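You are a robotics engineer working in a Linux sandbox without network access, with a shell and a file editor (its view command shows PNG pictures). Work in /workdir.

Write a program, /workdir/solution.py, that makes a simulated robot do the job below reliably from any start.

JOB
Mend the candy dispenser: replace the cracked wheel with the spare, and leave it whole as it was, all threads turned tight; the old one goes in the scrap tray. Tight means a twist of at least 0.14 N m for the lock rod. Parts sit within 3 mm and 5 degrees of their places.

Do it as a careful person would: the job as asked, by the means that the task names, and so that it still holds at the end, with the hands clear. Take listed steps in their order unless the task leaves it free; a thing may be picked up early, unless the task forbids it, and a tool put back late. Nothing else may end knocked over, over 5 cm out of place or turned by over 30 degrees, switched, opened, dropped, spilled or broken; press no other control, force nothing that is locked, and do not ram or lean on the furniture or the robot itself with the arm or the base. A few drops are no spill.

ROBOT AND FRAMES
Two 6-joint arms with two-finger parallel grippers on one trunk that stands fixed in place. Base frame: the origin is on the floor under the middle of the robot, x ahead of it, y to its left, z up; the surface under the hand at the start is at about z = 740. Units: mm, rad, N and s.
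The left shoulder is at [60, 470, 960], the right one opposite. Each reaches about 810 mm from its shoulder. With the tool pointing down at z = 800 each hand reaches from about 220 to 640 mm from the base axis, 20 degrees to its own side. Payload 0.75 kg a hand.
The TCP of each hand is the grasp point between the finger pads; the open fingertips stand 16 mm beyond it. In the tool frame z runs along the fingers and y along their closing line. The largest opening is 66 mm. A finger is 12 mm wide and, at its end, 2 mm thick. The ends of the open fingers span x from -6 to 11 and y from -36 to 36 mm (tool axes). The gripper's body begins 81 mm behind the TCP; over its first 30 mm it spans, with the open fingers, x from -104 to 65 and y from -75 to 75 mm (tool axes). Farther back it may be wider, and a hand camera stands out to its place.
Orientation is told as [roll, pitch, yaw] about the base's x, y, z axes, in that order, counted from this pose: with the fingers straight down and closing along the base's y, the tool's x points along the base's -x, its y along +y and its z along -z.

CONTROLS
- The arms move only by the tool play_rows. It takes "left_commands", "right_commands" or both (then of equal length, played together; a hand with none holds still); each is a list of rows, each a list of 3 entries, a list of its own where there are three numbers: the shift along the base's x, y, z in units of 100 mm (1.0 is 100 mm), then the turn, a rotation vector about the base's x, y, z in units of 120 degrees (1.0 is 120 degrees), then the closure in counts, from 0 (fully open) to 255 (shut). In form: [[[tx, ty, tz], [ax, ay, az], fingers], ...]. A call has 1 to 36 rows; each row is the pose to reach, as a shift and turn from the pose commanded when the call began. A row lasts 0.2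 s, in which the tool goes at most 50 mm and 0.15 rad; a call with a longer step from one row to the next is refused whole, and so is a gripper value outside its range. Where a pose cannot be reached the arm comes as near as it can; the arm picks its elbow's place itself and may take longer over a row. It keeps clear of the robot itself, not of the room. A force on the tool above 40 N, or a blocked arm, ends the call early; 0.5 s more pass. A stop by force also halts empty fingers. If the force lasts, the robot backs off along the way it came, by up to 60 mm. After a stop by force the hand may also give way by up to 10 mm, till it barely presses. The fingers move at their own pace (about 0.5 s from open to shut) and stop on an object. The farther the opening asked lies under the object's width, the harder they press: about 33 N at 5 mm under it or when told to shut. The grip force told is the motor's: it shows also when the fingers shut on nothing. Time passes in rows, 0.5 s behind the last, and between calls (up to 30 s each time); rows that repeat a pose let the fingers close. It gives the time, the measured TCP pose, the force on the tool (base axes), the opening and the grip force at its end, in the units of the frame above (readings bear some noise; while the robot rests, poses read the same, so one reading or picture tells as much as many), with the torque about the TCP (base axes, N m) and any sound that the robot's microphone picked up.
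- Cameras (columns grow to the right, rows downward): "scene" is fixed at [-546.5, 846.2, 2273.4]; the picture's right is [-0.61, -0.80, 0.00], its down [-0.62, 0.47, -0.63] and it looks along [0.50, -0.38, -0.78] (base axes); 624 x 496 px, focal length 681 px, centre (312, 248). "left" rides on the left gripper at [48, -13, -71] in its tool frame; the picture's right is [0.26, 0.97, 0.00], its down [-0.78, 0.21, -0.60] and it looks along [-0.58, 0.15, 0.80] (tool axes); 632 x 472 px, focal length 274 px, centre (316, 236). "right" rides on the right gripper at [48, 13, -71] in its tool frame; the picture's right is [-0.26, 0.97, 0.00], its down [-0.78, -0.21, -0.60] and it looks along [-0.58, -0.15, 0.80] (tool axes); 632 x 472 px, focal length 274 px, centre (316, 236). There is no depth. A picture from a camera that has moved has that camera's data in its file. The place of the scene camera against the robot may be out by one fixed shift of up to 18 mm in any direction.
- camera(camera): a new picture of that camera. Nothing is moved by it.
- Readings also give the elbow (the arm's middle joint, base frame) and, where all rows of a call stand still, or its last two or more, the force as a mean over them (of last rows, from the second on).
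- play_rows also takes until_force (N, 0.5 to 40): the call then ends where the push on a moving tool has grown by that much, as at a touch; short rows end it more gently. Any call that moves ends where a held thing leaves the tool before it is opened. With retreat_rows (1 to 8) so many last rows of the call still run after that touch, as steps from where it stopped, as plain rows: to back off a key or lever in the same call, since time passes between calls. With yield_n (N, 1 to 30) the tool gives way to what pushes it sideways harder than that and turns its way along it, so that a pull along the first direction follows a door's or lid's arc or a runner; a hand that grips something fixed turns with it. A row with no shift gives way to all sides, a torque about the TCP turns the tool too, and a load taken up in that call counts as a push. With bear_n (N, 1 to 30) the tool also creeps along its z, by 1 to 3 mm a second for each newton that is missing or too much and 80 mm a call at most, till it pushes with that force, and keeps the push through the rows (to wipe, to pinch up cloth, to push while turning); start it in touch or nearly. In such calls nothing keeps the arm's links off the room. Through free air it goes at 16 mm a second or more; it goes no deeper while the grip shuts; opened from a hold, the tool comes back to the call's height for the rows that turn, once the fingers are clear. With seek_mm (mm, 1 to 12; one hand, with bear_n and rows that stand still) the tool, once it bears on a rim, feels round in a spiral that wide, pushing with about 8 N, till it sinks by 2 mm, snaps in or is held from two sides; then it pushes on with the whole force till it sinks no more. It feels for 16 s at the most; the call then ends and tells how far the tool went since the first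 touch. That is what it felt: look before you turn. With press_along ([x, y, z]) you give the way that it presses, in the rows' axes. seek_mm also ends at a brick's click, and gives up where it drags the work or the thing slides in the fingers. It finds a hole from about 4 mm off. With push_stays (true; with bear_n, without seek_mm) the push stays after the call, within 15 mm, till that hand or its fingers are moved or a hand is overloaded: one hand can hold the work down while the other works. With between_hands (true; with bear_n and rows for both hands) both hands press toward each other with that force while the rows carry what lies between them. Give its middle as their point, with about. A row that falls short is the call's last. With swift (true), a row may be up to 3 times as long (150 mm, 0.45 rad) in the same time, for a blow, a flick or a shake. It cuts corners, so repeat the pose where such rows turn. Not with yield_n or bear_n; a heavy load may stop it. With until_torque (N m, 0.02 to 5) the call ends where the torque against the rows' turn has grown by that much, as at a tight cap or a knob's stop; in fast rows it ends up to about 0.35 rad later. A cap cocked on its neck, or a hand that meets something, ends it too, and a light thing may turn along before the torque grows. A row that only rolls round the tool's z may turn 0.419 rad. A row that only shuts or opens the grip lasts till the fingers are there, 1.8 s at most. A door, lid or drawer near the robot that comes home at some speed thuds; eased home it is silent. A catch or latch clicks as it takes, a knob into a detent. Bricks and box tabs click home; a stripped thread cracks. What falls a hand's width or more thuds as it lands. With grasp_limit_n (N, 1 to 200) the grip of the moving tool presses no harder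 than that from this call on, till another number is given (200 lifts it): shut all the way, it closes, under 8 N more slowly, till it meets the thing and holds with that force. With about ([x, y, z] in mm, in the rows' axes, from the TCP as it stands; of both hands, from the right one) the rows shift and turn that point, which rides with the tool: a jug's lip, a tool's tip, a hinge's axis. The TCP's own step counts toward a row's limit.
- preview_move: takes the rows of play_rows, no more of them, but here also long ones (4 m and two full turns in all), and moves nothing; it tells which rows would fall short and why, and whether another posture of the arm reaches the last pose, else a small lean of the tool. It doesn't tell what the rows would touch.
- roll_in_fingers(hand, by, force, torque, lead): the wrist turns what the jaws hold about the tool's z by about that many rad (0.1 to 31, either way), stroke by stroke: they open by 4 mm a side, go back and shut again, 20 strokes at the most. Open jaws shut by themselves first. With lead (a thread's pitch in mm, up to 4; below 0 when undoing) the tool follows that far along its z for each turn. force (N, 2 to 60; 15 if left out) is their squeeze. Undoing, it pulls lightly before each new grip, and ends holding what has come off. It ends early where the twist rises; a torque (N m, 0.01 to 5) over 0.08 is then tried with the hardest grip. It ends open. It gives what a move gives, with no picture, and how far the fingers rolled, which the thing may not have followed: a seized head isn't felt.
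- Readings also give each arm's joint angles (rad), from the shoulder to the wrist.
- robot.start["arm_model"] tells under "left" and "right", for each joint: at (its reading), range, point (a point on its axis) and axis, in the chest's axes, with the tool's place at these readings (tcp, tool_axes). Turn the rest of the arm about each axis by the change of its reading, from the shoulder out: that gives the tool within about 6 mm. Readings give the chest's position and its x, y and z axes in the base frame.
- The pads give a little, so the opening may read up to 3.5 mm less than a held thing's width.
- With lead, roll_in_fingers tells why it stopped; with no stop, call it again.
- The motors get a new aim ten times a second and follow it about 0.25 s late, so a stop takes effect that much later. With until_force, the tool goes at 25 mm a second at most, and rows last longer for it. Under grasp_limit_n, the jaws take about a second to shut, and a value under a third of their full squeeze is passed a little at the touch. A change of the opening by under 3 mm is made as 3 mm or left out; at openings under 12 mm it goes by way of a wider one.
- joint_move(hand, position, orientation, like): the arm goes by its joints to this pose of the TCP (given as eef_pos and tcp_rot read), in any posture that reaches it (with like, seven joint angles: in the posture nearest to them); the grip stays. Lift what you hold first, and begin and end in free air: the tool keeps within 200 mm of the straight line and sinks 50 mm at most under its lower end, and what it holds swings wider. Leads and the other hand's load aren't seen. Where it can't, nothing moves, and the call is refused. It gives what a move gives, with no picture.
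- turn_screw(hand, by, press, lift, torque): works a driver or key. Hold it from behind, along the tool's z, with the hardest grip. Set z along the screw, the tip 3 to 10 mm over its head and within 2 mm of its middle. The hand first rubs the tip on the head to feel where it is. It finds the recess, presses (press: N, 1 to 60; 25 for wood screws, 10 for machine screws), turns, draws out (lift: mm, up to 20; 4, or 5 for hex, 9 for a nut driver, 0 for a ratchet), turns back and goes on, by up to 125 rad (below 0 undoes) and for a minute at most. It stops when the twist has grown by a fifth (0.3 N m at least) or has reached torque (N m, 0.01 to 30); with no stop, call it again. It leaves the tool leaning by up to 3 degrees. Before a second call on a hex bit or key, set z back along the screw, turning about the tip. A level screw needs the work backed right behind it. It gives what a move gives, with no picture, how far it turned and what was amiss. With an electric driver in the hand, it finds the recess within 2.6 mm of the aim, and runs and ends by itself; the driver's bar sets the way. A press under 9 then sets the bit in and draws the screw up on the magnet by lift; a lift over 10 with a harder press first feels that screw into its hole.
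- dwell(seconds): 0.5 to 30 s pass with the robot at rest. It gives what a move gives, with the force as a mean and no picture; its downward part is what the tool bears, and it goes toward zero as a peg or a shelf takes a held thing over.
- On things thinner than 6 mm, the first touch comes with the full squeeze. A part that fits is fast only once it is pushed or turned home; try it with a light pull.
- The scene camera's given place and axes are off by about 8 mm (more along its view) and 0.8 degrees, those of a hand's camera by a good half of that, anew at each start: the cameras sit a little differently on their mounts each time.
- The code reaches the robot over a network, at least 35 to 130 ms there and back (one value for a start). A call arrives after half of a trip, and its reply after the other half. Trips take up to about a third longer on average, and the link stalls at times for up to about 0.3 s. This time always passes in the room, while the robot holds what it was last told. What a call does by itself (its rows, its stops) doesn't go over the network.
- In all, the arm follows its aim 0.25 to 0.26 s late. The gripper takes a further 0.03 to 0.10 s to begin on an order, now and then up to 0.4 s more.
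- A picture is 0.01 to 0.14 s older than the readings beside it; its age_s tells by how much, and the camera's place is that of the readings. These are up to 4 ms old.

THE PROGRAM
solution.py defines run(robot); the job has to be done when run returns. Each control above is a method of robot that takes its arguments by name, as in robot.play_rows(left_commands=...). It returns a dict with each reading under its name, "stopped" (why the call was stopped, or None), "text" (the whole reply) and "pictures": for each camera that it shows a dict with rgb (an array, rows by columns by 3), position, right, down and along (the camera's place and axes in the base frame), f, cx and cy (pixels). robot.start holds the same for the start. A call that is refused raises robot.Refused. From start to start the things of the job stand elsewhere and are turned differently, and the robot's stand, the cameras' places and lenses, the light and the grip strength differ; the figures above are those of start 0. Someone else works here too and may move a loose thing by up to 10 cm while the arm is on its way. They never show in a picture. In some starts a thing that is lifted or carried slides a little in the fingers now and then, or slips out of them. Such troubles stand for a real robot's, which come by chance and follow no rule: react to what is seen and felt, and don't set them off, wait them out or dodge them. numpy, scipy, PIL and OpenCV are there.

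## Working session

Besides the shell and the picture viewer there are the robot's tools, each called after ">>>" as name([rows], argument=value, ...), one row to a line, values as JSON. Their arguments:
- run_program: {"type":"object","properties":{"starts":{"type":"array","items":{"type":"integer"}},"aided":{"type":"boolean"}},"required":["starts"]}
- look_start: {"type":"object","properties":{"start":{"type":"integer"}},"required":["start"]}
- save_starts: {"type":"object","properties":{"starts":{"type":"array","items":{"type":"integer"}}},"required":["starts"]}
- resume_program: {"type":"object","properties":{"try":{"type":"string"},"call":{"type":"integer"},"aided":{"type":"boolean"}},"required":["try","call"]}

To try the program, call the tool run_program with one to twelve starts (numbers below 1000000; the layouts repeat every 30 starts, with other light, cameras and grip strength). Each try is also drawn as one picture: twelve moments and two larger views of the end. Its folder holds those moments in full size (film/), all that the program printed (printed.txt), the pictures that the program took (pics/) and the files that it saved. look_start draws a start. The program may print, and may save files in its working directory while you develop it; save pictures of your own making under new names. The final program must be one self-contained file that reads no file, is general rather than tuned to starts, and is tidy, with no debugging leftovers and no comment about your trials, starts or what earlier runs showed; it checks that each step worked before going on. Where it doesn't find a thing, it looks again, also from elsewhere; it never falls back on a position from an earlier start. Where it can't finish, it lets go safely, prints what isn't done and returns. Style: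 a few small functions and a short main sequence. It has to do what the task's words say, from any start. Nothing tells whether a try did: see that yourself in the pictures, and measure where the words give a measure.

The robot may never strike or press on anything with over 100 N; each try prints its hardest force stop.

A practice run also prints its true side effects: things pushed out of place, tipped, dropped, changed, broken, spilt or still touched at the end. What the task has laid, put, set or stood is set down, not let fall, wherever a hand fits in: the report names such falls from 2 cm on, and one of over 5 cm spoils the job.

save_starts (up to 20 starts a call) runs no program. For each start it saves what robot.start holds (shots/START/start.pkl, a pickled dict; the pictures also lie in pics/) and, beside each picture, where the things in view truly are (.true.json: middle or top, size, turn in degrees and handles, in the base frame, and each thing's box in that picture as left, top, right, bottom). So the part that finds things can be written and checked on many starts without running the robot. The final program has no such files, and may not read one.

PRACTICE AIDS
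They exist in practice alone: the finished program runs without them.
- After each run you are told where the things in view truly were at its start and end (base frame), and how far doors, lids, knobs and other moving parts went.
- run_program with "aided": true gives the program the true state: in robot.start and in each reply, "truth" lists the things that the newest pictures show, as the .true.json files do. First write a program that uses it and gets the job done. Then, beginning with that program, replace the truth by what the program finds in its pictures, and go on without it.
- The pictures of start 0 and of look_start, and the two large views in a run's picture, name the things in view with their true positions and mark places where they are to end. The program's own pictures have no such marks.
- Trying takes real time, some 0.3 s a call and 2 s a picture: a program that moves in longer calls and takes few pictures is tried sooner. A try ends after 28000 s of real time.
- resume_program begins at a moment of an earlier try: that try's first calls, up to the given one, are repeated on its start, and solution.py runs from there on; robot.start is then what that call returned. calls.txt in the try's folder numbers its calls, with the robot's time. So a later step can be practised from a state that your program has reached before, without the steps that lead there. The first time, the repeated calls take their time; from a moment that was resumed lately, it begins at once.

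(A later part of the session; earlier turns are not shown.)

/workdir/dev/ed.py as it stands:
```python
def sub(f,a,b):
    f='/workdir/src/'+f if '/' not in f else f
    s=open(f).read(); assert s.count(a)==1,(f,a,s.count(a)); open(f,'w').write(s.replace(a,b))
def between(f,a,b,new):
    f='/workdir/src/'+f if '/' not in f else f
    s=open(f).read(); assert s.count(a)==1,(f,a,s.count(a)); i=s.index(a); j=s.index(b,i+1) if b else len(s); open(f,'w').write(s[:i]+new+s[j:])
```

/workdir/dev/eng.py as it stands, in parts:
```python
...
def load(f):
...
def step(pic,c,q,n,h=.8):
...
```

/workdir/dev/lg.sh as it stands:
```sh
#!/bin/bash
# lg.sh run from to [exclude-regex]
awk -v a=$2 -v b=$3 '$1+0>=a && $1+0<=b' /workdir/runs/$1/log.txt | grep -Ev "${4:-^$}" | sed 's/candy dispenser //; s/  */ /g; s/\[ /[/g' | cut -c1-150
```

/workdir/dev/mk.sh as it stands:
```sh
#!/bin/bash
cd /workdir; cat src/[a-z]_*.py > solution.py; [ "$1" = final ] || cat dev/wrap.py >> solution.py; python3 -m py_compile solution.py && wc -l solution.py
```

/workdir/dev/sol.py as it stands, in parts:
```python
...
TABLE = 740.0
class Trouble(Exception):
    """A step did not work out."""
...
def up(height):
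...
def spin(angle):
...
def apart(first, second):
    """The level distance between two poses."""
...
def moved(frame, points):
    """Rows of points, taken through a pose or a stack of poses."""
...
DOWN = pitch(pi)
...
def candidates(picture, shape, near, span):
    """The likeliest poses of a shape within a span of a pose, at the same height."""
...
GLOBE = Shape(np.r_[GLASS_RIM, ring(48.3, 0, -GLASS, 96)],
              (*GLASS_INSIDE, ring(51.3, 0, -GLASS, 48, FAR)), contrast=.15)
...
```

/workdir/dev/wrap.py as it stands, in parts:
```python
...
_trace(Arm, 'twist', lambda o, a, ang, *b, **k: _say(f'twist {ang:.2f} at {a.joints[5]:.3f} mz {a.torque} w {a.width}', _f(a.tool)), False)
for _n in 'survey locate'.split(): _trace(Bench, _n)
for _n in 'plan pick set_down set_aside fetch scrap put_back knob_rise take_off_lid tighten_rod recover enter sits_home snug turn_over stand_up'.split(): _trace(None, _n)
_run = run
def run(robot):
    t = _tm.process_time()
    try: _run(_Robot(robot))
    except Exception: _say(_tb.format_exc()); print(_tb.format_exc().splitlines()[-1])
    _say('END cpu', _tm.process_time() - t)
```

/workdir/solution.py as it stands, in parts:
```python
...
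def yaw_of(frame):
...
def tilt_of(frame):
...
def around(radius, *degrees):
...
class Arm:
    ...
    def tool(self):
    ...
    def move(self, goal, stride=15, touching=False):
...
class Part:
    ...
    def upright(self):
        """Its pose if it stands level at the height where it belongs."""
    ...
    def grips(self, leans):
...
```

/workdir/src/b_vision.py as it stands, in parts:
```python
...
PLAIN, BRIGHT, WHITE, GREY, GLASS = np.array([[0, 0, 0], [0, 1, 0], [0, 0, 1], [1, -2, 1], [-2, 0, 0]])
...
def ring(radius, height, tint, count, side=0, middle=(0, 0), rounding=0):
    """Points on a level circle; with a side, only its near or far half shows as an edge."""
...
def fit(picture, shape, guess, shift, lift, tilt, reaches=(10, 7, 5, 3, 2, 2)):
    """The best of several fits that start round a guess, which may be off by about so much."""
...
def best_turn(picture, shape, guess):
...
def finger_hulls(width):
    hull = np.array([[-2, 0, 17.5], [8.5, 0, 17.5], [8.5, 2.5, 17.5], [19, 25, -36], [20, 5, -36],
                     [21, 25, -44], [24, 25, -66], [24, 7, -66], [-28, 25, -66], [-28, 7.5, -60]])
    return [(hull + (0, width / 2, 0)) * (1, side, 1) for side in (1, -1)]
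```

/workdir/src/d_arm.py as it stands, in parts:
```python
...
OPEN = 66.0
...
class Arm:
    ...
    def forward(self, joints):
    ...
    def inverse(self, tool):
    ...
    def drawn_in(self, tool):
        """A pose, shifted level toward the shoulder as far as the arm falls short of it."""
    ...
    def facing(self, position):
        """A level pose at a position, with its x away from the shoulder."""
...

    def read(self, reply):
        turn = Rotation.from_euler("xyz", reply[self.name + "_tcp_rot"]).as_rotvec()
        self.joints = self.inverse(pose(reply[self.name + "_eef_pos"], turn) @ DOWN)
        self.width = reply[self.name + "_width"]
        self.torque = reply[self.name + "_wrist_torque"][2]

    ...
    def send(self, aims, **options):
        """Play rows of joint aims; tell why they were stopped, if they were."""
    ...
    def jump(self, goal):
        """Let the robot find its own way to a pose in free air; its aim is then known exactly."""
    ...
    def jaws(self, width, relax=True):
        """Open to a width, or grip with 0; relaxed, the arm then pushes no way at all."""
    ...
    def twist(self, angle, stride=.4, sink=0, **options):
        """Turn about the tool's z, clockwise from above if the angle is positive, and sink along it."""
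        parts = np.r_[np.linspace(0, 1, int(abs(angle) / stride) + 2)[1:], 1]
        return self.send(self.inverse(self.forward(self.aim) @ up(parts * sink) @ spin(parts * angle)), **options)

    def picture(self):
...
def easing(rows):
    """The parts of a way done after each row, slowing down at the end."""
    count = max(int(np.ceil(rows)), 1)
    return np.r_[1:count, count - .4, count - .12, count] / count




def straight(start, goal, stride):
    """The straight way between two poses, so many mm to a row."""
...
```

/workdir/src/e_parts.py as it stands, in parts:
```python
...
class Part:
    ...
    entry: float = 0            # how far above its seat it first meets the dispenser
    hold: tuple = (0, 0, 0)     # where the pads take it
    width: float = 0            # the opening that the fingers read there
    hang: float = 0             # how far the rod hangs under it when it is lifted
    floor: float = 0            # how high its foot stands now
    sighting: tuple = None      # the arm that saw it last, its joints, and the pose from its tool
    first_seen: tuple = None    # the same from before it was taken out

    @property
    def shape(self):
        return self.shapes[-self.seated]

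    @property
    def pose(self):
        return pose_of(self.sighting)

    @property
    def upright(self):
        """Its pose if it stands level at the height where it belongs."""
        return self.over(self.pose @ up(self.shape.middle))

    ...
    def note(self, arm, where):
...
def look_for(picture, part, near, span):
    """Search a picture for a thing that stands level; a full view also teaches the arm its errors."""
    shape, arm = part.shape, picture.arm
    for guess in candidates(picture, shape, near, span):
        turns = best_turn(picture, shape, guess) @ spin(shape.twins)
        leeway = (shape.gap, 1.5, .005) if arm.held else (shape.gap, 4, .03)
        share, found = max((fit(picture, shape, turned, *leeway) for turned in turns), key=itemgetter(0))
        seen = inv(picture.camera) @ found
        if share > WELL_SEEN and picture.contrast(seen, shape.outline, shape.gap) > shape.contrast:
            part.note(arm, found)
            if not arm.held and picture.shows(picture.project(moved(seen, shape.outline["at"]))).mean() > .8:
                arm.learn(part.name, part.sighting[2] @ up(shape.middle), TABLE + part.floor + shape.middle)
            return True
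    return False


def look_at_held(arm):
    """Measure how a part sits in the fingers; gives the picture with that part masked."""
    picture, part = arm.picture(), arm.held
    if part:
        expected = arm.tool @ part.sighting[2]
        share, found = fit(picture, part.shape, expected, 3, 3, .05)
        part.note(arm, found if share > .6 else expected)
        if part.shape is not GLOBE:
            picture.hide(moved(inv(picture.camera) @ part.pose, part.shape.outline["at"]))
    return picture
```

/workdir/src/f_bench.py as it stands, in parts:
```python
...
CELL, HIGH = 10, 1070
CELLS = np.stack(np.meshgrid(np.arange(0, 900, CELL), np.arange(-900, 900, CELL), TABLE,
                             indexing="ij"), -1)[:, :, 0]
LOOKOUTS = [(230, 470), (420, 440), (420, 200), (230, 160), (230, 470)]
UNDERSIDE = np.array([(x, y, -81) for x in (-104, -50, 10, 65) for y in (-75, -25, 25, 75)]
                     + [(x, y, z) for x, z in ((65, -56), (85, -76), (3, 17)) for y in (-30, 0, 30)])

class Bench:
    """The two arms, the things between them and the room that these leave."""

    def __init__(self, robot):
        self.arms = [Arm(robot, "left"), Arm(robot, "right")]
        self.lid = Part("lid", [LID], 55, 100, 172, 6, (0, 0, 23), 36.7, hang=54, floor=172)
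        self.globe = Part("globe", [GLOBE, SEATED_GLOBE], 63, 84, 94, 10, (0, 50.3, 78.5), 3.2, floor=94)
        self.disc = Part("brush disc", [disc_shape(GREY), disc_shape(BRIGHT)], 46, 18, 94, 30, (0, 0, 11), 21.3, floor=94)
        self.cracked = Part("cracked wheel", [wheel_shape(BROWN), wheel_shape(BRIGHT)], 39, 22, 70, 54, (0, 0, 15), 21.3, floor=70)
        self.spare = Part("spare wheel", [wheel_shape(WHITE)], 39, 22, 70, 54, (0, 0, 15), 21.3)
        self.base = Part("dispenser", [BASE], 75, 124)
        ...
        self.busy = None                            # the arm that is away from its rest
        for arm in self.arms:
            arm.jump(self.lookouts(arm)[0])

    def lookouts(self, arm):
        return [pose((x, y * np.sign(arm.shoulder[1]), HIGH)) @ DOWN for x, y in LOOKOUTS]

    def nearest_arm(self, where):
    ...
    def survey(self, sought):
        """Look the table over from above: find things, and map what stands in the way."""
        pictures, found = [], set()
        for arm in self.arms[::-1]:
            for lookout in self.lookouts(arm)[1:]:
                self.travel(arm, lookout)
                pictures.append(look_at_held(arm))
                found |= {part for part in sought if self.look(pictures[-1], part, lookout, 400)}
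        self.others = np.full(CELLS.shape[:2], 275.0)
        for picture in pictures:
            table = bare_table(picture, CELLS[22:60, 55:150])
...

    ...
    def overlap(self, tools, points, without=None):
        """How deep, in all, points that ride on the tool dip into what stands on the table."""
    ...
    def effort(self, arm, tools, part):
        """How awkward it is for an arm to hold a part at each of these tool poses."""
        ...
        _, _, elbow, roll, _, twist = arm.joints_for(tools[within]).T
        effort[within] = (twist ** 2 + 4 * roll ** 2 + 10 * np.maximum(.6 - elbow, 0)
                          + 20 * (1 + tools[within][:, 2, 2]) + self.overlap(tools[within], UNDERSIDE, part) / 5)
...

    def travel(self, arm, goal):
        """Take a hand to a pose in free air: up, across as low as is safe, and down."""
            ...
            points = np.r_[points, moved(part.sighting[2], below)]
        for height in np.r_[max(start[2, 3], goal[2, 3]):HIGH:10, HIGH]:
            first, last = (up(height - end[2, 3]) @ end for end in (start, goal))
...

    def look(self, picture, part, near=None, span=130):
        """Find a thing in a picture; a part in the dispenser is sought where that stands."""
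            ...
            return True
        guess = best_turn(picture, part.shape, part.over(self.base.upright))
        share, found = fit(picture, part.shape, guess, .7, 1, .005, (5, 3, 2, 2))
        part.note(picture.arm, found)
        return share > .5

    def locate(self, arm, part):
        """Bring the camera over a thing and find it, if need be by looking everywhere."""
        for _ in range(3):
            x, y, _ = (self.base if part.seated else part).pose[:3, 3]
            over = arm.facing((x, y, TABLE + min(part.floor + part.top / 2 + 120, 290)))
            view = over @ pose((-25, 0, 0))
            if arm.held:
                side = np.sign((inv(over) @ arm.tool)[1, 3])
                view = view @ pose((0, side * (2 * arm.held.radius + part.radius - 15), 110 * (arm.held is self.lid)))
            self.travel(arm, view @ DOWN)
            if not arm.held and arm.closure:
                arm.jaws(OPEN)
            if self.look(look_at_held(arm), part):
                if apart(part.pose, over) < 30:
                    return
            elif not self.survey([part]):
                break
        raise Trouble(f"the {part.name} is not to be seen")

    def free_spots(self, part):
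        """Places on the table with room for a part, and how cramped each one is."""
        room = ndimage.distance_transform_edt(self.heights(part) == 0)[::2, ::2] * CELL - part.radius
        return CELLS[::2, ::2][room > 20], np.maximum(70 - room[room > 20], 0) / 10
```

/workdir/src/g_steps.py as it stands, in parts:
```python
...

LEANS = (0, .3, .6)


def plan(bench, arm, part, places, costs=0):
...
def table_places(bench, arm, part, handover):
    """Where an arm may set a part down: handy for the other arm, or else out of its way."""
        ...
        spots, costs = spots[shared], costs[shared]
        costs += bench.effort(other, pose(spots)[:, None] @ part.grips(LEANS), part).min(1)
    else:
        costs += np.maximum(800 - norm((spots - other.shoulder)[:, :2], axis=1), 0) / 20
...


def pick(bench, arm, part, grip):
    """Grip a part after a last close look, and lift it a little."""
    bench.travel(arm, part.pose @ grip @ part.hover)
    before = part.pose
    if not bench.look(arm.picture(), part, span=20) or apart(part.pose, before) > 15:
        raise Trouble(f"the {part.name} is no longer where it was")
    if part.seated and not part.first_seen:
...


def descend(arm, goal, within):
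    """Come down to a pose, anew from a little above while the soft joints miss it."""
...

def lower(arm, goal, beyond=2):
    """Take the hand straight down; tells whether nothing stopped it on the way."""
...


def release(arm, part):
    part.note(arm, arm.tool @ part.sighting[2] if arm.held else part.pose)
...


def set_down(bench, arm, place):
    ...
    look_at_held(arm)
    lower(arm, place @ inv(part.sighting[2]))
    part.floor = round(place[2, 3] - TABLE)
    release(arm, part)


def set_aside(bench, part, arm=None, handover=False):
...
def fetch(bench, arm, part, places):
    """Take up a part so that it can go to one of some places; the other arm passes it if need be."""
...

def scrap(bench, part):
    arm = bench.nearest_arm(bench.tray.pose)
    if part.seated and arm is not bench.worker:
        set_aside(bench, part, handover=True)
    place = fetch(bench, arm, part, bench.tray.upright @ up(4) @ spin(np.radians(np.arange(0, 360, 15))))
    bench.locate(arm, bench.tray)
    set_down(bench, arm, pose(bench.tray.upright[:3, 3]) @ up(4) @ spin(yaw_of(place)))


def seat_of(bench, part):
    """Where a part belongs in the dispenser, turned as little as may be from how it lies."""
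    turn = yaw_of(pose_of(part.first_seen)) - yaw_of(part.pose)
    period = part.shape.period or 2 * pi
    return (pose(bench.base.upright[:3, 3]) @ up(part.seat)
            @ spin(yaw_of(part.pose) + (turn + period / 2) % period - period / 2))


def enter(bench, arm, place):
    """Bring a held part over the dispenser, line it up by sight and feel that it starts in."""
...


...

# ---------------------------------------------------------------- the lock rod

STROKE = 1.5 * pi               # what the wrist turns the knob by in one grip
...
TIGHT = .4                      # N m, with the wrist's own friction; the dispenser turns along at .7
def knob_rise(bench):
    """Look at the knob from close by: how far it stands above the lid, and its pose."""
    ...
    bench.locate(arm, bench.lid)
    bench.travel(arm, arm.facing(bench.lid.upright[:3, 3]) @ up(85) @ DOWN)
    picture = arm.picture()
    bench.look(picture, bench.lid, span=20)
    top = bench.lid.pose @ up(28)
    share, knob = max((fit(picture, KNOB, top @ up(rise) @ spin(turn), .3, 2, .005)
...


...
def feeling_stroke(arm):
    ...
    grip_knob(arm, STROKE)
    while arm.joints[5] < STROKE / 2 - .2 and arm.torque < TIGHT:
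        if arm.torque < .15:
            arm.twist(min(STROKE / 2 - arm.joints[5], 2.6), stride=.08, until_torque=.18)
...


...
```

View /workdir/m.png

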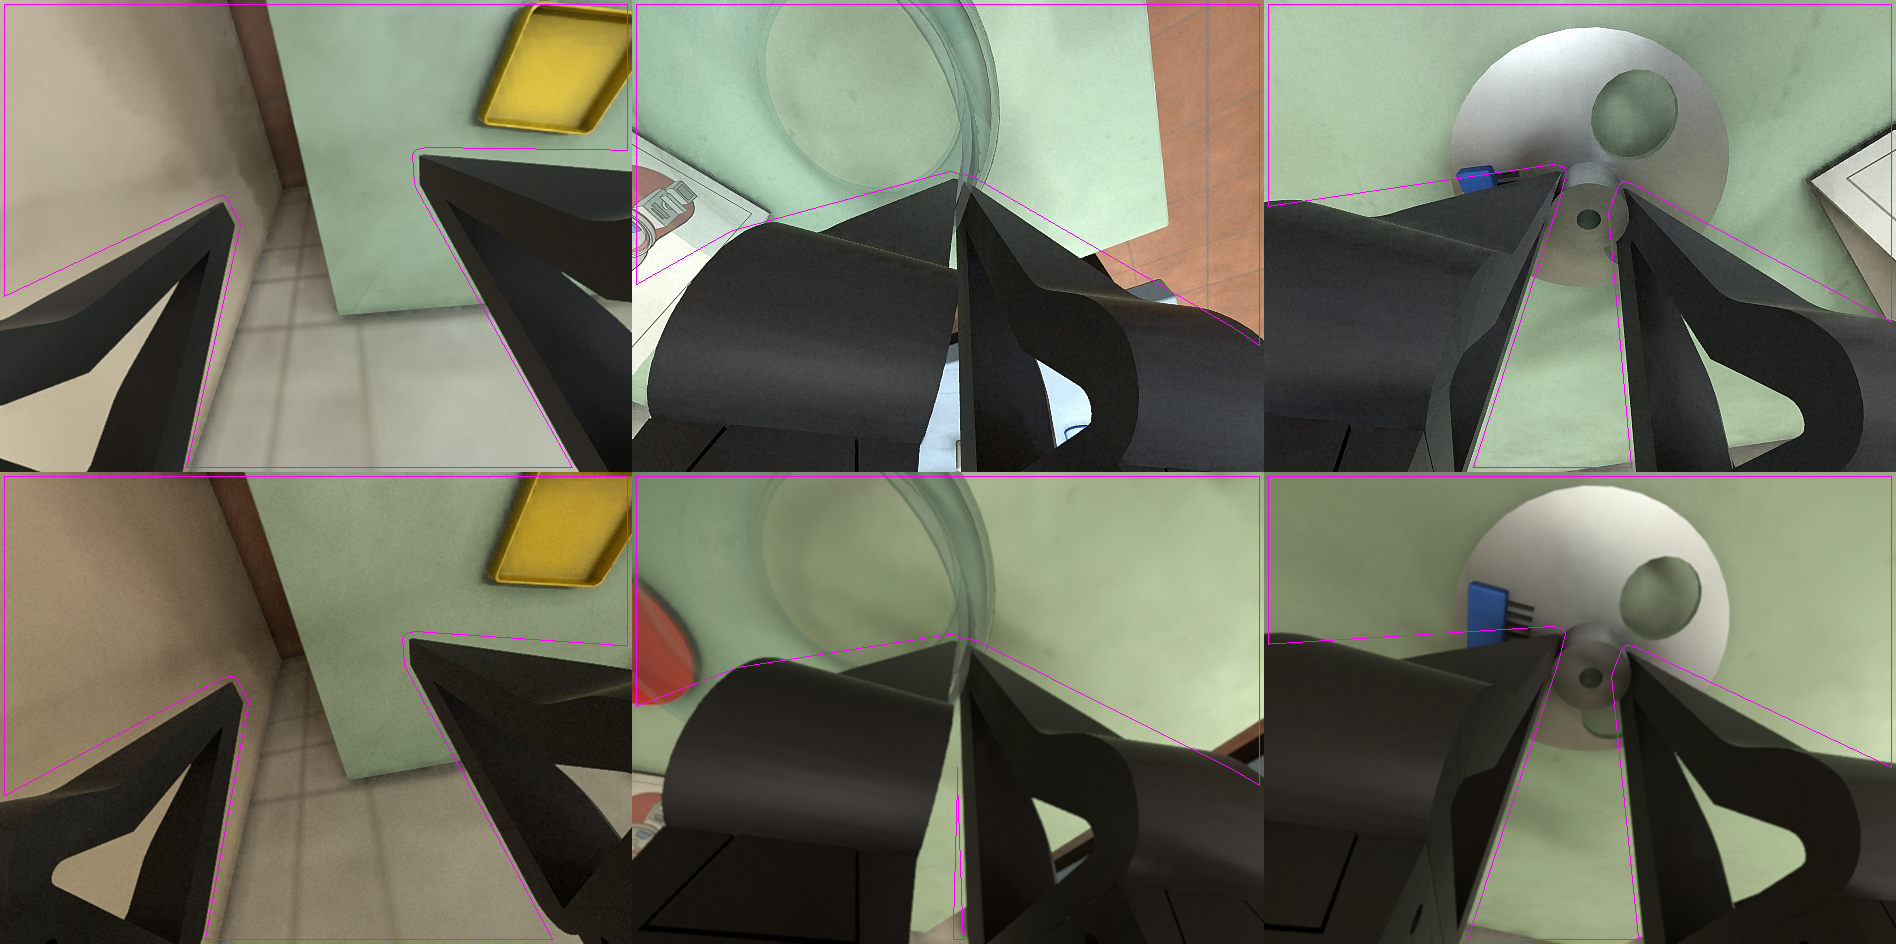

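```bash
cd /workdir; grep -n -E "put_back|scrap|tighten" runs/030_start4/log.txt | head -20; dev/lg.sh 030_start4 150 260 'PIC|plan' | head -170
```

```text
8:  1    1.6  TRUE scrap tray [ 481. -207.  753.  -64.    0.]
9:  2    3.8  survey  (lid spare wheel scrap tray) 
39: 18   41.8  survey -> (scrap tray lid spare wheel)
220:104  239.6  scrap  cracked wheel 
266:126  297.2   locate  right scrap tray 
282:133  312.0  put_back  spare wheel 
324:153  361.4  put_back  brush disc 
364:170  397.2  put_back  globe 
404:187  432.1  put_back  lid 
458:207  471.1  tighten_rod  
150 357.2 go 5 [350. 176.1 866.4][0.3 0.1]y-40.4 miss [0.2 -0.4 0.2]
150 357.2 locate left spare wheel 
151 360.1 go 9 [331.1 194.8 942.2][0.2 0.1]y-45.1 miss [0.6 -0.6 1.2]
152 361.4 jaws 66.0 66.0 [331.2 194.8 942.2][0.2 0.1]y-45.5
153 361.4 fit BASE (0.98 [348.2 177.6 739.8][-0.1 -0. ]y-69.0) d [0.2 -0.1 -0.2] c0.97
153 361.4 fit WHEEL_WHITE (0.82 [348.4 177.6 809.9][-0. 0.]y50.3) d [0.4 0.2 -0.1] c0.92
153 361.4 sits_home spare wheel 
153 361.4 sits_home -> True
153 361.4 put_back brush disc 
153 361.4 fetch left brush disc <1> 
153 361.4 locate left brush disc 
154 367.3 go 21 [454.6 498.1 870.1][0.1 0. ]y4.1 miss [1.4 0. 1.1]
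155 367.3 fit DISC_GREY (0.92 [477.8 499.9 741.2][0. -0.1]y-9.6) d [-0.3 0. 1.2] c0.81
155 367.3 pick left brush disc [2.9 0.8 22. ][0. 0.]y15.0 
156 370.8 go 9 [481.3 501.3 794.6][0. 0.3]y5.4 miss [-0. 1.3 -0.5]
157 370.8 fit DISC_GREY (0.95 [478.7 499.5 740.8][-0.1 -0.2]y-9.5) d [0.3 -0.4 0.8] c0.73
158 372.3 jaws 41.3 41.0 [482.2 501.3 794.4][0. 0.3]y4.9
159 374.7 go 6 [482.6 499.6 762.7][0. 0.5]y4.7 miss [0.1 -0.1 0.1]
160 376.1 TRUE brush disc [481. 510. 749. -9. 0.]
160 376.1 jaws 0 22.0 [482.7 499.2 762.8][0. 0.4]y4.4
160 376.1 fetch -> [348.1 177.4 834. ][0. 0.]y-68.9
160 376.1 enter left [348.1 177.4 834. ][0. 0.]y-68.9 
161 382.5 TRUE brush disc [358. 186. 891. -68. 0.]
161 382.5 go 25 [350.1 174.4 903.9][-0.1 -0. ]y-54.8 miss [0.1 0.4 -0.3]
162 382.5 fit DISC_GREY (0.88 [348.4 176.6 882.1][0.3 0. ]y-69.6) d [-0.2 -0.4 0.4] c0.43
162 382.5 fit BASE (0.87 [348.7 176.8 740.1][-0. -0.]y-69.0) d [0.2 0.1 0.1] c0.13
163 384.8 TRUE brush disc [359. 186. 877. -69. 0.]
163 384.8 go 4 [350.8 173.7 889.4][-0.2 0.1]y-55.1 miss [0.5 -0.9 0.6]
164 386.8 TRUE brush disc [358. 186. 864. -68. 0.]
164 386.8 go 5 [350.4 174. 876.6][0.1 -0.1]y-54.8 miss [0. -0.5 -0.2]
165 389.0 TRUE brush disc [358. 187. 843. -69. 0.]
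165 389.0 go 6 [350.5 174.6 855.4][0.1 0. ]y-54.8 miss [0.2 0.1 1.5]
166 390.4 jaws 41.3 41.0 [350.5 174.7 855.1][0.3 -0.1]y-54.9
167 392.6 go 5 [350.6 174.7 885.9][0.2 0. ]y-55.0 miss [0.2 -0. -1.2]
167 392.6 locate left brush disc 
168 395.8 go 10 [330.7 195. 962.9][0.3 -0.2]y-45.9 miss [-0.5 0.4 -0.1]
169 397.2 jaws 66.0 66.0 [330.9 195.1 962.9][0.3 -0.2]y-45.9
170 397.2 fit DISC_BRIGHT (0.90 [347.7 177.4 833.9][0.3 -0. ]y-69.6) d [-1. 0.6 -0.1] c1.00
170 397.2 sits_home brush disc 
170 397.2 sits_home -> True
170 397.2 put_back globe 
170 397.2 fetch left globe <1> 
170 397.2 locate left globe 
171 402.6 go 18 [297.2 426.1 903.1][0.3 0.2]y-10.8 miss [1.1 1.1 1.1]
172 402.6 fit GLOBE (0.83 [319.4 419.1 739.9][-0.1 -0.2]y29.3) d [3.7 -1.1 -0.1] c0.42
172 402.6 pick left globe [27.7 42.1 89.5][0. -0.]y-30.0 
173 406.4 go 10 [323.7 468.9 860. ][0.1 0.1]y-0.4 miss [1. -0.1 -0.1]
174 406.4 fit GLOBE (0.85 [320.9 419.5 739.5][-0.2 0.1]y29.6) d [6.6 -4.4 -0.5] c0.35
175 408.1 jaws 23.2 23.2 [323.6 468.6 860.1][0.1 0.1]y-0.4
176 410.3 go 6 [324.4 470. 828.6][0. 0.1]y-0.6 miss [0.4 0. -0.3]
177 411.6 TRUE globe [326. 429. 782. -33. 0.]
177 411.6 jaws 0 2.0 [324.8 470. 828.7][0.1 0.1]y-0.6
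177 411.6 fetch -> [348. 177.2 834. ][0. 0.]y-0.4
177 411.6 enter left [348. 177.2 834. ][0. 0.]y-0.4 
178 418.3 TRUE globe [360. 187. 904. -63. 1.]
178 418.3 go 26 [376.4 219. 951.8][0.1 0.2]y-30.8 miss [-0.3 0.3 0.4]
179 418.3 fit GLOBE (0.64 [350.4 177.6 866.4][-0.4 0.1]y-0.7) d [2.9 -0.1 4. ] c0.03
179 418.3 fit DISC_BRIGHT (0.91 [348.4 177.3 833.9][0.1 -0. ]y-69.4) d [0.5 0. -0.1] c1.00
180 420.5 TRUE globe [358. 187. 885. -63. 1.]
180 420.5 go 5 [374.1 218.5 932.4][-0. 0.2]y-30.7 miss [-0.4 -0.2 0.1]
181 422.5 TRUE globe [358. 186. 876. -63. 0.]
181 422.5 go 5 [374.9 218.2 922.9][0.1 0.1]y-30.6 miss [0.4 -0.6 2.6]
182 424.1 go 3 [375. 218.2 922.8][0.3 -0. ]y-30.7 miss [0.5 -0.5 5.5]
183 425.5 jaws 23.2 23.0 [375. 218. 921.2][0.3 0.1]y-30.7
184 427.6 go 5 [374.6 218.6 949.7][0.2 0.1]y-31.0 miss [-0.3 0.7 -2.1]
184 427.6 locate left globe 
185 430.7 go 9 [329.9 195.7 995.4][0. -0.]y-45.3 miss [-1. 0.6 -0.6]
186 432.1 jaws 66.0 65.5 [329.9 195.8 995.3][0. 0.2]y-45.4
187 432.1 fit DISC_BRIGHT (0.94 [347.6 177.9 834. ][0.5 0. ]y-69.6) d [-0.8 0.6 0. ] c0.99
187 432.1 fit GLOBE (0.73 [347.7 177.7 834.5][-0. -0.1]y-0.3) d [0. -0.3 0.5] c0.19
187 432.1 sits_home globe 
187 432.1 sits_home -> True
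187 432.1 put_back lid 
187 432.1 fetch left lid <1> 
187 432.1 locate left lid 
188 437.1 go 16 [460.1 327.8 912.9][0.3 0.2]y-19.7 miss [1.4 0.7 2.9]
189 437.1 fit LID (0.88 [481.2 318.8 740.7][-0.4 -0.1]y29.2) d [-0.9 0.2 0.7] c0.85
189 437.1 pick left lid [2.1 -2.1 34. ][0. -0.]y-45.0 
190 440.2 go 7 [483.5 317. 876.2][0.5 -0. ]y-16.1 miss [0.3 -0.8 -0.5]
191 440.2 fit LID (0.87 [480.9 318.7 740.8][-0.1 -0. ]y29.1) d [-0.1 -0. 0.8] c0.82
192 441.8 jaws 56.7 56.5 [483.5 317.4 876. ][0.5 0.1]y-16.0
193 444.2 go 6 [483.9 316.6 810. ][0.5 0.2]y-15.9 miss [0.3 -1.3 0.3]
194 446.6 go 7 [483.2 317.1 775.7][0.2 0.3]y-15.6 miss [-0.5 -0.8 0.9]
195 448.0 TRUE lid [487. 330. 754. -36. 0.]
195 448.0 TRUE lock rod [487. 329. 790. -119. 0.]
195 448.0 jaws 0 36.8 [483.1 317.3 775.6][0.2 0.4]y-15.6
195 448.0 fetch -> [347.7 178. 912. ][0. 0.]y-0.9
195 448.0 enter left [347.7 178. 912. ][0. 0.]y-0.9 
195 448.0 locate left dispenser 
196 453.6 TRUE lid [458. 328. 1005. -66. 1.]
196 453.6 TRUE lock rod [457. 328. 986. -148. 1.]
196 453.6 go 21 [451.8 314.9 1027.1][-0.4 0.3]y-45.5 miss [0.8 -0.3 -4.9]
197 453.6 fit LID (0.97 [450.3 316.2 992.1][0.6 -0.2]y-0.7) d [0.3 -1.2 -0.2] c0.95
197 453.6 fit DISC_BRIGHT (0.77 [348.4 176.9 834.2][0.1 0. ]y-69.4) d [0.9 -1.1 0.2] c0.98
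198 457.6 TRUE lid [358. 188. 948. -66. 0.]
198 457.6 TRUE lock rod [357. 188. 929. -149. 0.]
198 457.6 go 13 [348.9 177.5 969.1][-0. 0.3]y-45.7 miss [-0.5 1.7 -1.9]
199 457.6 fit LID (0.99 [347.8 178.8 934.1][0.1 -0.2]y-0.8) d [0. 0. -0.] c0.98
200 459.5 TRUE lid [358. 187. 934. -66. 2.]
200 459.5 TRUE lock rod [358. 187. 915. -144. 1.]
200 459.5 go 4 [349.6 176.2 955.8][0.1 0.2]y-45.5 miss [0.2 0.4 -0.2]
201 461.3 TRUE base [349. 182. 802. -68. 0.]
201 461.3 TRUE spare [359. 187. 821. -68. 0.]
201 461.3 TRUE lid [358. 186. 926. -65. 0.]
201 461.3 TRUE lock rod [358. 186. 914. -144. 0.]
201 461.3 go 4 [349.3 175.8 947.8][0.2 0.2]y-45.5 miss [-0.1 0. 2.7]
202 462.9 TRUE spare [359. 186. 821. -68. 0.]
202 462.9 go 3 [349.3 175.8 947.8][0.2 0.2]y-45.5 miss [-0.1 0. 2.7]
203 464.3 TRUE spare [359. 187. 821. -68. 0.]
203 464.3 jaws 56.7 56.5 [349. 176.2 946.5][0.2 0.2]y-45.5
204 467.3 go 9 [348.5 175.3 1048.6][0.1 0.3]y-45.7 miss [-0.1 -0.7 0.1]
204 467.3 locate left lid 
205 469.7 go 6 [330.6 194.8 1030.8][0. -0.1]y-45.6 miss [-0.2 0. 0.8]
206 471.1 jaws 66.0 65.5 [330.9 194.6 1030.6][0.1 -0.2]y-45.6
207 471.1 fit LID (0.98 [347.4 177.2 912.3][-0.1 0.1]y-0.7) d [-1. 0.3 0.3] c1.00
207 471.1 sits_home lid 
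207 471.1 sits_home -> True
207 471.1 tighten_rod 
207 471.1 reach_for_knob left 
207 471.1 locate left lid 
208 471.1 fit LID (0.98 [347.3 177.4 912.2][-0.1 0. ]y-0.7) d [0. -0. 0.2] c1.00
209 474.2 go 7 [346.5 176. 998.9][-0. -0.3]y-45.7 miss [-0.7 -1.2 1.9]
210 474.2 fit LID (0.98 [347.8 177.3 912.3][0. 0.1]y-1.0) d [0.6 0. 0.3] c1.00
210 474.2 fit KNOB (0.96 [348.4 176.9 945.8][0. 0.1]y-9.2) d [0.3 -0.2 5.6] c0.82
210 474.2 fit KNOB (0.92 [348.3 177. 946. ][0. 0.1]y-9.2) d [0.3 -0.2 2.8] c0.82
210 474.2 fit KNOB (0.90 [348.2 177. 946.2][0. 0.1]y-9.1) d [0.2 -0.1 -0. ] c0.82
211 475.8 jaws 48 47.5 [346.8 175.9 999.1][0.1 -0.2]y-45.4
212 478.4 go 7 [348.4 176.8 963.6][0.1 0.1]y-31.7 miss [0. -0.1 -1.2]
212 478.4 reach_for_knob -> 5.64
213 480.4 twist -2.36 at -2.609 mz 0.04 w 47.5 [348.6 177.1 962.6][-0.1 0.1]y103.4
214 482.0 TRUE spare [359. 186. 821. -68. 0.]
214 482.0 jaws 0 30.5 [348.6 177.1 962.6][-0.1 0.1]y103.4
215 485.2 TRUE base [349. 183. 802. -68. 0.]
215 485.2 TRUE spare [359. 187. 821. -68. 0.]
215 485.2 TRUE lock rod [358. 186. 913. -53. 0.]
215 485.2 twist 4.71 at 2.098 mz 0.07 w 30.5 [348.1 176.3 961.7][-0.1 -0.1]y-166.4
216 486.8 jaws 48 47.5 [347.5 177.1 960.3][-0.1 0.1]y-166.4
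217 490.0 twist -4.71 at -2.604 mz 0.01 w 47.5 [347.2 178.1 960.3][-0.2 0.3]y103.0
218 491.5 TRUE base [348. 182. 802. -68. 0.]
218 491.5 TRUE spare [358. 186. 821. -68. 0.]
218 491.5 jaws 0 30.5 [347.6 178.2 960.4][-0.3 0.3]y103.3
219 494.7 TRUE base [349. 183. 802. -68. 0.]
219 494.7 TRUE spare [359. 186. 821. -68. 0.]
219 494.7 TRUE lid [358. 187. 926. -65. 0.]
219 494.7 TRUE lock rod [358. 186. 912. 37. 0.]
219 494.7 twist 4.71 at 2.102 mz 0.03 w 30.5 [347.1 176.2 959.6][-0.2 -0. ]y-166.6
220 496.3 jaws 48 47.5 [347.5 176.7 959.6][-0.2 -0. ]y-166.5
221 499.5 twist -4.71 at -2.606 mz 0.01 w 47.5 [347.9 177.3 959.7][-0.1 0.2]y103.1
222 501.1 TRUE globe [359. 186. 876. -63. 0.]
222 501.1 jaws 0 30.5 [348.2 177.5 959.8][-0.1 0.2]y103.2
223 504.2 TRUE base [349. 182. 802. -68. 0.]
223 504.2 TRUE lid [358. 186. 926. -65. 0.]
223 504.2 TRUE lock rod [358. 186. 911. 128. 0.]
223 504.2 twist 4.71 at 2.093 mz 0.03 w 30.5 [348.1 176. 958.9][0. 0.]y-166.3
224 505.8 TRUE base [349. 183. 802. -68. 0.]
224 505.8 jaws 48 47.5 [347.5 177. 958.1][-0. 0.1]y-166.7
225 509.2 twist -4.71 at -2.602 mz -0.06 w 47.5 [347.2 178.9 958. ][-0.4 0.5]y102.9
226 510.7 TRUE base [348. 183. 802. -68. 0.]
226 510.7 TRUE spare [358. 186. 821. -68. 0.]
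226 510.7 TRUE globe [358. 186. 876. -63. 0.]
226 510.7 jaws 0 30.5 [347.7 179.2 958.1][-0.5 0.4]y103.2
227 513.9 TRUE base [348. 183. 802. -69. 0.]
227 513.9 TRUE spare [358. 186. 821. -69. 0.]
227 513.9 TRUE brush disc [357. 187. 843. -69. 0.]
227 513.9 TRUE globe [358. 186. 876. -64. 0.]
227 513.9 TRUE lid [358. 186. 926. -66. 0.]
227 513.9 TRUE lock rod [358. 186. 911. -142. 0.]
227 513.9 twist 4.71 at 2.097 mz 0.02 w 30.5 [346.3 175.8 957.5][-0.4 0.2]y-166.5
228 515.5 TRUE spare [358. 187. 821. -69. 0.]
228 515.5 TRUE lock rod [358. 187. 911. -142. 0.]
```

```bash
cd /workdir/dev; cat > e1.py <<'E'
from ed import *
sub('b_vision.py','''[20, 5, -36],
                     [21, 25, -44], [24, 25, -66], [24, 7, -66], [-28, 25, -66], [-28, 7.5, -60]])''','''[20, 5, -36],
                     [24.5, 28, -44], [27, 29, -55], [24, 7, -66], [-28, 25, -66], [-28, 7.5, -60]])''')
# arm
sub('d_arm.py','''        parts = np.r_[np.linspace(0, 1, int(abs(angle) / stride) + 2)[1:], 1]
        return self.send(self.inverse(self.forward(self.aim) @ up(parts * sink) @ spin(parts * angle)), **options)
''','''        parts, aim = np.r_[np.linspace(0, 1, int(abs(angle) / stride) + 2)[1:], 1], self.aim
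        path = self.forward(aim) @ up(parts * sink) @ spin(parts * angle)
        stopped = self.send(self.inverse(path), **options)
        if stopped:
            self.send([np.r_[aim[:5], self.joints[5]]] * 2)
        return stopped
''')
sub('d_arm.py','''count] / count




def''','''count] / count


def''')
# parts
sub('e_parts.py','if part.shape is not GLOBE:','if part.shapes[0] is not GLOBE:')
# bench
sub('f_bench.py','LOOKOUTS = [(230, 470), (420, 440), (420, 200), (230, 160), (230, 470)]','LOOKOUTS = [(420, 440), (420, 200), (330, 0), (230, 160), (320, 320), (230, 470)]')
sub('f_bench.py','''        for arm in self.arms:
            arm.jump(self.lookouts(arm)[0])

    def lookouts(self, arm):
        return [pose((x, y * np.sign(arm.shoulder[1]), HIGH)) @ DOWN for x, y in LOOKOUTS]
''','''        self.surveys = 0
        for arm in self.arms:
            arm.jump(lookouts(arm)[-1])
''')
sub('f_bench.py','''

class Bench:''','''

def lookouts(arm, inward=0):
    """The poses from which a hand overlooks its half of the table; it rests at the last."""
    side = np.sign(arm.shoulder[1])
    return [pose((x + inward / 4, (y - inward) * side, HIGH)) @ DOWN for x, y in LOOKOUTS]


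def underside(arm):
    """Points in the tool frame on the lower side of a hand and of what it holds."""
    part = arm.held
    if not part:
        return UNDERSIDE
    foot = np.r_[ring(part.radius, 0, PLAIN, 12)["at"], [(0, 0, -part.hang)]]
    return np.r_[UNDERSIDE, moved(part.sighting[2], foot)]


class Bench:''')
sub('f_bench.py','for lookout in self.lookouts(arm)[1:]:','for lookout in lookouts(arm, self.surveys % 3 * 40):')
sub('f_bench.py','''        self.others = np.full(CELLS.shape[:2], 275.0)
''','''        self.surveys += 1
        self.others = np.full(CELLS.shape[:2], 275.0)
''')
sub('f_bench.py','10 * np.maximum(.6 - elbow, 0)','25 * np.maximum(.8 - elbow, 0)')
between('f_bench.py','''    def travel(self, arm, goal):''','''        for height in np.r_[max(''','''    def rest(self):
        if self.busy:
            self.travel(self.busy, lookouts(self.busy)[-1])
        self.busy = None

    def travel(self, arm, goal):
        """Take a hand to a pose in free air: up, across as low as is safe, and down."""
        if self.busy is not arm:
            self.rest()
        self.busy, start, points = arm, arm.tool, underside(arm)
        if norm((goal - start)[:3] * (100, 100, 100, 1)) < 8:
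            return
''')
between('f_bench.py','''        guess = best_turn(picture, part.shape, part.over(self.base.upright))''','''    def free_spots''','''        guess = best_turn(picture, part.shape, part.over(self.base.upright))
        best = fit(picture, part.shape, guess, .7, 1, .005, (5, 3, 2, 2))
        if best[0] < .6:
            best = max(best, fit(picture, part.shape, guess, 3, 4, .05), key=itemgetter(0))
        part.note(picture.arm, best[1])
        return best[0] > .55

    def locate(self, arm, part):
        """Bring the empty hand's camera over a thing and find it, if need be by looking everywhere."""
        for _ in range(3):
            x, y, _ = (self.base if part.seated else part).pose[:3, 3]
            over = arm.facing((x, y, TABLE + min(part.floor + part.top / 2 + 120, 290)))
            over[2, 3] = max(over[2, 3], TABLE + self.top_near(over) + 60)
            self.travel(arm, over @ pose((-25, 0, 0)) @ DOWN)
            if arm.closure:
                arm.jaws(OPEN)
            if self.look(arm.picture(), part):
                if apart(part.pose, over) < 30:
                    return
            elif not self.survey([part]):
                break
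        raise Trouble(f"the {part.name} is not to be seen")

    def glance(self, arm, part):
        """Look past a held part, from high up on one side, at whether a thing has been moved."""
        sighting, over = part.sighting, arm.facing((*part.pose[:2, 3], TABLE + 300))
        aside = .72 * (370 - part.shape.middle)
        views = arm.drawn_in(over @ pose([(-25, aside, 0), (-25, -aside, 0)]) @ DOWN)
        costs = apart(views, arm.tool) + 100 * self.overlap(views, underside(arm))
        self.travel(arm, views[costs.argmin()])
        if self.look(look_at_held(arm), part) and apart(part.pose, over) < 8:
            part.sighting = sighting

''')
E
python3 e1.py; cd ..; sed -n 1,5p dev/v0.py; grep -n "locate" src/g_steps.py
```

```text
import pickle,numpy as np,cv2,json
from scipy.spatial.transform import Rotation as Rot
class View:
    def __init__(s,p):
        s.rgb=p['rgb']; s.o=np.array(p['position'],float); s.R=np.array([p['right'],p['down'],p['along']],float).T
98:    bench.locate(arm, part)
111:    bench.locate(arm, part)
124:    bench.locate(arm, bench.tray)
140:        bench.locate(arm, bench.base)
148:                bench.locate(arm, bench.base)
162:        bench.locate(arm, part)
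173:    bench.locate(arm, part)
231:    bench.locate(arm, bench.lid)
```

```bash
cd /workdir/dev; cat > e2.py <<'E'
from ed import *
sub('f_bench.py','''            over[2, 3] = max(over[2, 3], TABLE + self.top_near(over) + 60)
            self.travel(arm, over @ pose((-25, 0, 0)) @ DOWN)
            if arm.closure:
                arm.jaws(OPEN)
            if self.look(arm.picture(), part):
''','''            views = up(np.arange(0, 101, 10)) @ over @ pose((-25, 0, 0)) @ DOWN
            if self.look(self.view(arm, views[self.overlap(views, UNDERSIDE).argmin()]), part):
''')
sub('f_bench.py','''                self.travel(arm, lookout)
                pictures.append(look_at_held(arm))
''','''                pictures.append(self.view(arm, lookout))
''')
sub('f_bench.py','''    def look(self, picture''','''    def view(self, arm, tool):
        """A picture from a pose of the empty hand, with its fingers out of the way."""
        self.travel(arm, tool)
        if arm.closure:
            arm.jaws(OPEN)
        return arm.picture()

    def look(self, picture''')
g='g_steps.py'
sub(g,'''        costs += bench.effort(other, pose(spots)[:, None] @ part.grips(LEANS), part).min(1)
''','''        grips = part.grips(LEANS[:1] if other is bench.worker else LEANS)
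        costs += bench.effort(other, pose(spots)[:, None] @ grips, part).min(1)
''')
sub(g,'''    bench.travel(arm, part.pose @ grip @ part.hover)
    before = part.pose
    if not bench.look(arm.picture(), part, span=20) or apart(part.pose, before) > 15:
''','''    if not bench.look(bench.view(arm, part.pose @ grip @ part.hover), part, span=0):
''')
between(g,'def lower(arm','def release','''def shortfall(arm, goal):
    """Take the hand straight down, and tell how far above the goal something stops it."""
    arm.move(goal, stride=6, touching=True)
    return (arm.tool - goal)[2, 3]


def touch_down(arm, place):
    """Lower the held part to a place, and on till something is felt to bear it."""
    goal = place @ inv(arm.held.sighting[2])
    if not any(shortfall(arm, up(-depth) @ goal) > 2.5 for depth in (4, 7, 10, 13)):
        raise Trouble(f"nothing bears the {arm.held.name}")


''')
sub(g,'    lower(arm, place @ inv(part.sighting[2]))\n    part.floor = round','    touch_down(arm, place)\n    part.floor = round')
between(g,'def scrap(','def seat_of','''def scrap(bench, part):
    tray = bench.tray
    arm = bench.nearest_arm(tray.pose)
    if part.seated and arm is not bench.worker:
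        set_aside(bench, part, handover=True)
    bench.locate(arm, tray)
    turns = spin(np.radians(np.arange(0, 360, 15)))
    place = fetch(bench, arm, part, tray.upright @ up(TRAY_FLOOR) @ turns)
    bench.glance(arm, tray)
    set_down(bench, arm, pose(tray.upright[:3, 3]) @ up(TRAY_FLOOR) @ spin(yaw_of(place)))
    bench.locate(arm, part)
    bench.locate(arm, tray)
    if apart(part.pose, tray.pose) > 30:
        raise Trouble(f"the {part.name} does not lie in the {tray.name}")


''')
sub(g,'LEANS = (0, .3, .6)\n','LEANS = (0, .3, .6)\nTRAY_FLOOR = 4\n')
between(g,'def enter(','''# ---------------------------------------------------------------- the lock rod''','''def line_up(bench, arm, place):
    """Bring the held part over the dispenser, and see where the two are from each other."""
    part, marker = arm.held, bench.marker
    if part is bench.lid:
        bench.glance(arm, bench.base)
    over = pose(bench.base.upright[:3, 3]) @ up(part.seat + part.entry + 18) @ spin(yaw_of(place))
    aside = pose((0, 30 * np.sign(arm.mount[1, 3]) * (part is bench.disc), 0))
    bench.travel(arm, over @ inv(part.sighting[2]) @ aside)
    picture = look_at_held(arm)
    if part is not bench.lid:
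        share, found = fit(picture, marker.shape, marker.over(bench.base.upright), 3, 1.5, .005)
        if share < .55:
            raise Trouble("the dispenser is no longer where it was")
        bench.base.note(arm, marker.over(found @ up(marker.shape.middle)) @ up(-marker.floor))


def enter(arm, place):
    """Feel that the held part starts into the dispenser, trying a little to each side if not."""
    part = arm.held
    for shift in [(0, 0), *around(1.2, 0, 180, 90, 270), *around(2.4, 30, 210, 90, 270, 150, 330)]:
        goal = pose((*shift, part.entry)) @ place @ inv(part.sighting[2])
        descend(arm, up(4) @ goal, 1)
        if shortfall(arm, up(-min(part.entry, 9)) @ goal) < min(part.entry, 9) / 2:
            return
        arm.move(up(18) @ goal)
        look_at_held(arm)
    raise Trouble(f"the {part.name} does not go in")


def put_back(bench, part):
    arm = bench.worker
    bench.locate(arm, part if part.seated else bench.base)
    if part.seated and sits_home(bench, part):
        return
    on_post = part.seated and part.shape.period
    turns = spin(np.arange(0, 6.2, part.shape.period or 2 * pi)[:1 if on_post else None])
    place = fetch(bench, arm, part, seat_of(bench, part) @ turns)
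    if not on_post:
        line_up(bench, arm, place)
        enter(arm, seat_of(bench, part))
    part.floor = part.seat
    if part.shape.period:
        shortfall(arm, up(5) @ seat_of(bench, part) @ inv(part.sighting[2]))
        look_at_held(arm)
    touch_down(arm, seat_of(bench, part))
    release(arm, part)
    bench.locate(arm, part)
    if not sits_home(bench, part):
        raise Trouble(f"the {part.name} does not sit right")


def sits_home(bench, part):
    """Whether a part lies down on its seat, turned as it was; the lid's rod must rest on the post."""
    off = inv(seat_of(bench, part)) @ part.pose
    return (abs(off[2, 3]) < 2.2 and tilt_of(off) < radians(2)
            and (not part.shape.period or abs(yaw_of(off)) < radians(2.5))
            and (part is not bench.lid or 3.5 < knob_rise(bench)[0] < 8))


def recover(bench, trouble):
    """After a mishap, get the hand empty and clear, and find out where its part has got to."""
    arm = bench.busy or bench.arms[0]
    part = arm.held
    if not part:
        arm.jaws(min(arm.width + 20, OPEN))
        arm.move(arm.tool @ up(-40))
    elif "left the tool" in str(trouble) or arm.width < part.width - 6:
        part.floor = 0
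        release(arm, part)
    else:
        part.floor = 0
        arm.move(up(20) @ arm.tool)
        part.note(arm, arm.tool @ part.sighting[2])
        places, costs = table_places(bench, arm, part, False)
        costs += bench.effort(arm, places @ inv(part.sighting[2]), part)
        set_down(bench, arm, places[costs.argmin()])
    arm.jump(arm.drawn_in(up(max(990 - arm.tool[2, 3], 10)) @ arm.tool))
    if part and apart(part.pose, bench.base.pose) < 15:
        part.floor = part.seat
        if not bench.look(bench.view(arm, arm.tool), part):
            part.floor = 0


def persist(bench, step, *parts):
    """Do a step, anew after each mishap; gives the last mishap if it never works out."""
    trouble = None
    for _ in range(6):
        try:
            if trouble:
                recover(bench, trouble)
            return step(bench, *parts)
        except (Trouble, bench.arms[0].robot.Refused) as mishap:
            trouble = mishap
    return trouble


''')
sub(g,'''    bench.travel(arm, arm.facing(bench.lid.upright[:3, 3]) @ up(85) @ DOWN)
    picture = arm.picture()
    bench.look(picture, bench.lid, span=20)
''','''    picture = bench.view(arm, arm.facing(bench.lid.upright[:3, 3]) @ up(85) @ DOWN)
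    bench.look(picture, bench.lid, span=0)
''')
sub(g,'''    while arm.joints[5] < STROKE / 2 - .2 and arm.torque < TIGHT:
        if arm.torque < .15:''','''    for _ in range(60):
        if arm.joints[5] > STROKE / 2 - .2 or arm.torque >= TIGHT:
            break
        if arm.torque < .15:''')
between(g,'def run(robot)',None,'''# ---------------------------------------------------------------- the job

def find_things(bench):
    sought = [part for part in (bench.lid, bench.spare, bench.tray) if not part.sighting]
    for part in set(sought) - bench.survey(sought):
        raise Trouble(f"the {part.name} is not to be seen")


def put_in_spare(bench):
    bench.spare.first_seen = bench.cracked.first_seen
    put_back(bench, bench.spare)


def clear_hands(bench):
    if bench.busy and bench.busy.closure == 255:
        raise Trouble("a hand is still shut")
    bench.rest()


def run(robot):
    bench = Bench(robot)
    steps = [("find the things", find_things),
             ("take off the lid", take_off_lid),
             ("take off the globe", set_aside, bench.globe),
             ("take out the brush disc", set_aside, bench.disc),
             ("scrap the cracked wheel", scrap, bench.cracked),
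             ("put in the spare wheel", put_in_spare),
             ("put back the brush disc", put_back, bench.disc),
             ("put back the globe", put_back, bench.globe),
             ("put back the lid", put_back, bench.lid),
             ("tighten the lock rod", tighten_rod)]
    for done, (_, *step) in enumerate(steps):
        trouble = persist(bench, *step)
        if trouble:
            print(f"Stopped, as {trouble}. Not done:", ", ".join(name for name, *_ in steps[done:]))
            break
    persist(bench, clear_hands)
''')
sub('/workdir/dev/wrap.py',"'survey locate'","'survey locate glance'")
sub('/workdir/dev/wrap.py',"recover enter","recover line_up enter")
E
python3 e2.py; cd ..; dev/mk.sh; python3 -m pyflakes solution.py 2>/dev/null | head
```

```text
1230 solution.py
```

```bash
cd /workdir; grep -h -E "jaws 0 [0-9-]\.?[0-9]? |jaws 0 -" runs/0[23]*/log.txt | awk '{print $5}' | sort | uniq -c; grep -h -A3 "left the tool" runs/032*/log.txt | head -20; python3 - <<'E'
import glob,pickle,collections
c=collections.Counter()
for f in glob.glob('/workdir/runs/03*/p*.pk'):
    w=pickle.load(open(f,'rb'))['width']
    if w<10: c[(f.split('/')[3],w)]+=1
print(c)
E
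```

```text
      1 2.0
      2 2.1
      2 2.2
      1 2.5
      1 2.7
      1 2.8
      1 2.9
      3 3.2
      1 3.4
      1 [333.33
      1 [333.51
      1 [333.92
      1 [334.18
      1 [336.74
116  276.9     STOPPED stopped in row 16 (left hand): the held thing left the tool; the commanded pose is now the measured one
116  276.9     SOUND thud
116  276.9     TRUE cracked wheel [293. 120. 751. -57.   0.]
116  276.9     TROUBLE stopped in row 16 (left hand): the held thing left the tool; the commanded pose is now the measured one
116  276.9  recover  stopped in row 16 (left hand): the held thing left the tool; the commanded pose is now the measured one 
117  278.4   jaws 41.3 41.1 [283.4 114.7 906.3][-0.1 -0.1]y-84.8
118  280.6   go 5 [285.1 112.2 947.7][ 0.5 -1.2]y-85.0 miss [ 1.6 -2.5  9.4]
119  281.4  scrap  cracked wheel 
Counter({('030_start4', 2.8): 1, ('030_start4', 2.0): 1, ('032_start16', 2.7): 1, ('032_start2', 2.2): 1, ('032_start8', 3.4): 1, ('032_start5', 2.9): 1, ('032_start0', 2.1): 1, ('032_start1', 2.2): 1, ('032_start3', 2.1): 1})
```

```bash
cd /workdir/dev; cat > e3.py <<'E'
from ed import *
g='g_steps.py'
sub(g,"(part is bench.disc), 0))","bool(part.shape.period), 0))")
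sub(g,'''        goal = pose((*shift, part.entry)) @ place @ inv(part.sighting[2])
        descend(arm, up(4) @ goal, 1)
        if shortfall(arm, up(-min(part.entry, 9)) @ goal) < min(part.entry, 9) / 2:
            return
        arm.move(up(18) @ goal)
        look_at_held(arm)
''','''        mouth = pose((*shift, part.entry)) @ place
        arm.move(up(18) @ mouth @ inv(part.sighting[2]))
        look_at_held(arm)
        goal = mouth @ inv(part.sighting[2])
        descend(arm, up(4) @ goal, 1)
        if shortfall(arm, up(-depth) @ goal) < depth / 2:
            return
''')
sub(g,'''trying a little to each side if not."""
    part = arm.held
''','''trying a little to each side if not."""
    part = arm.held
    depth = min(part.entry, 9)
''')
sub(g,"or arm.width < part.width - 6:","or arm.emptied:")
sub('d_arm.py','''        if stopped:
            raise Trouble(stopped)
''','''        if stopped or self.emptied:
            raise Trouble(stopped or f"the {self.held.name} has slipped out")
''')
sub('d_arm.py','''    def read(self, reply):''','''    @property
    def emptied(self):
        return self.held and self.width < self.held.width / 4

    def read(self, reply):''')
sub('e_parts.py',"for guess in candidates(picture, shape, near, span):","for guess in candidates(picture, shape, near, span) if span else [near]:")
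E
python3 e3.py; cd ..; dev/mk.sh
```

```text
1236 solution.py
```

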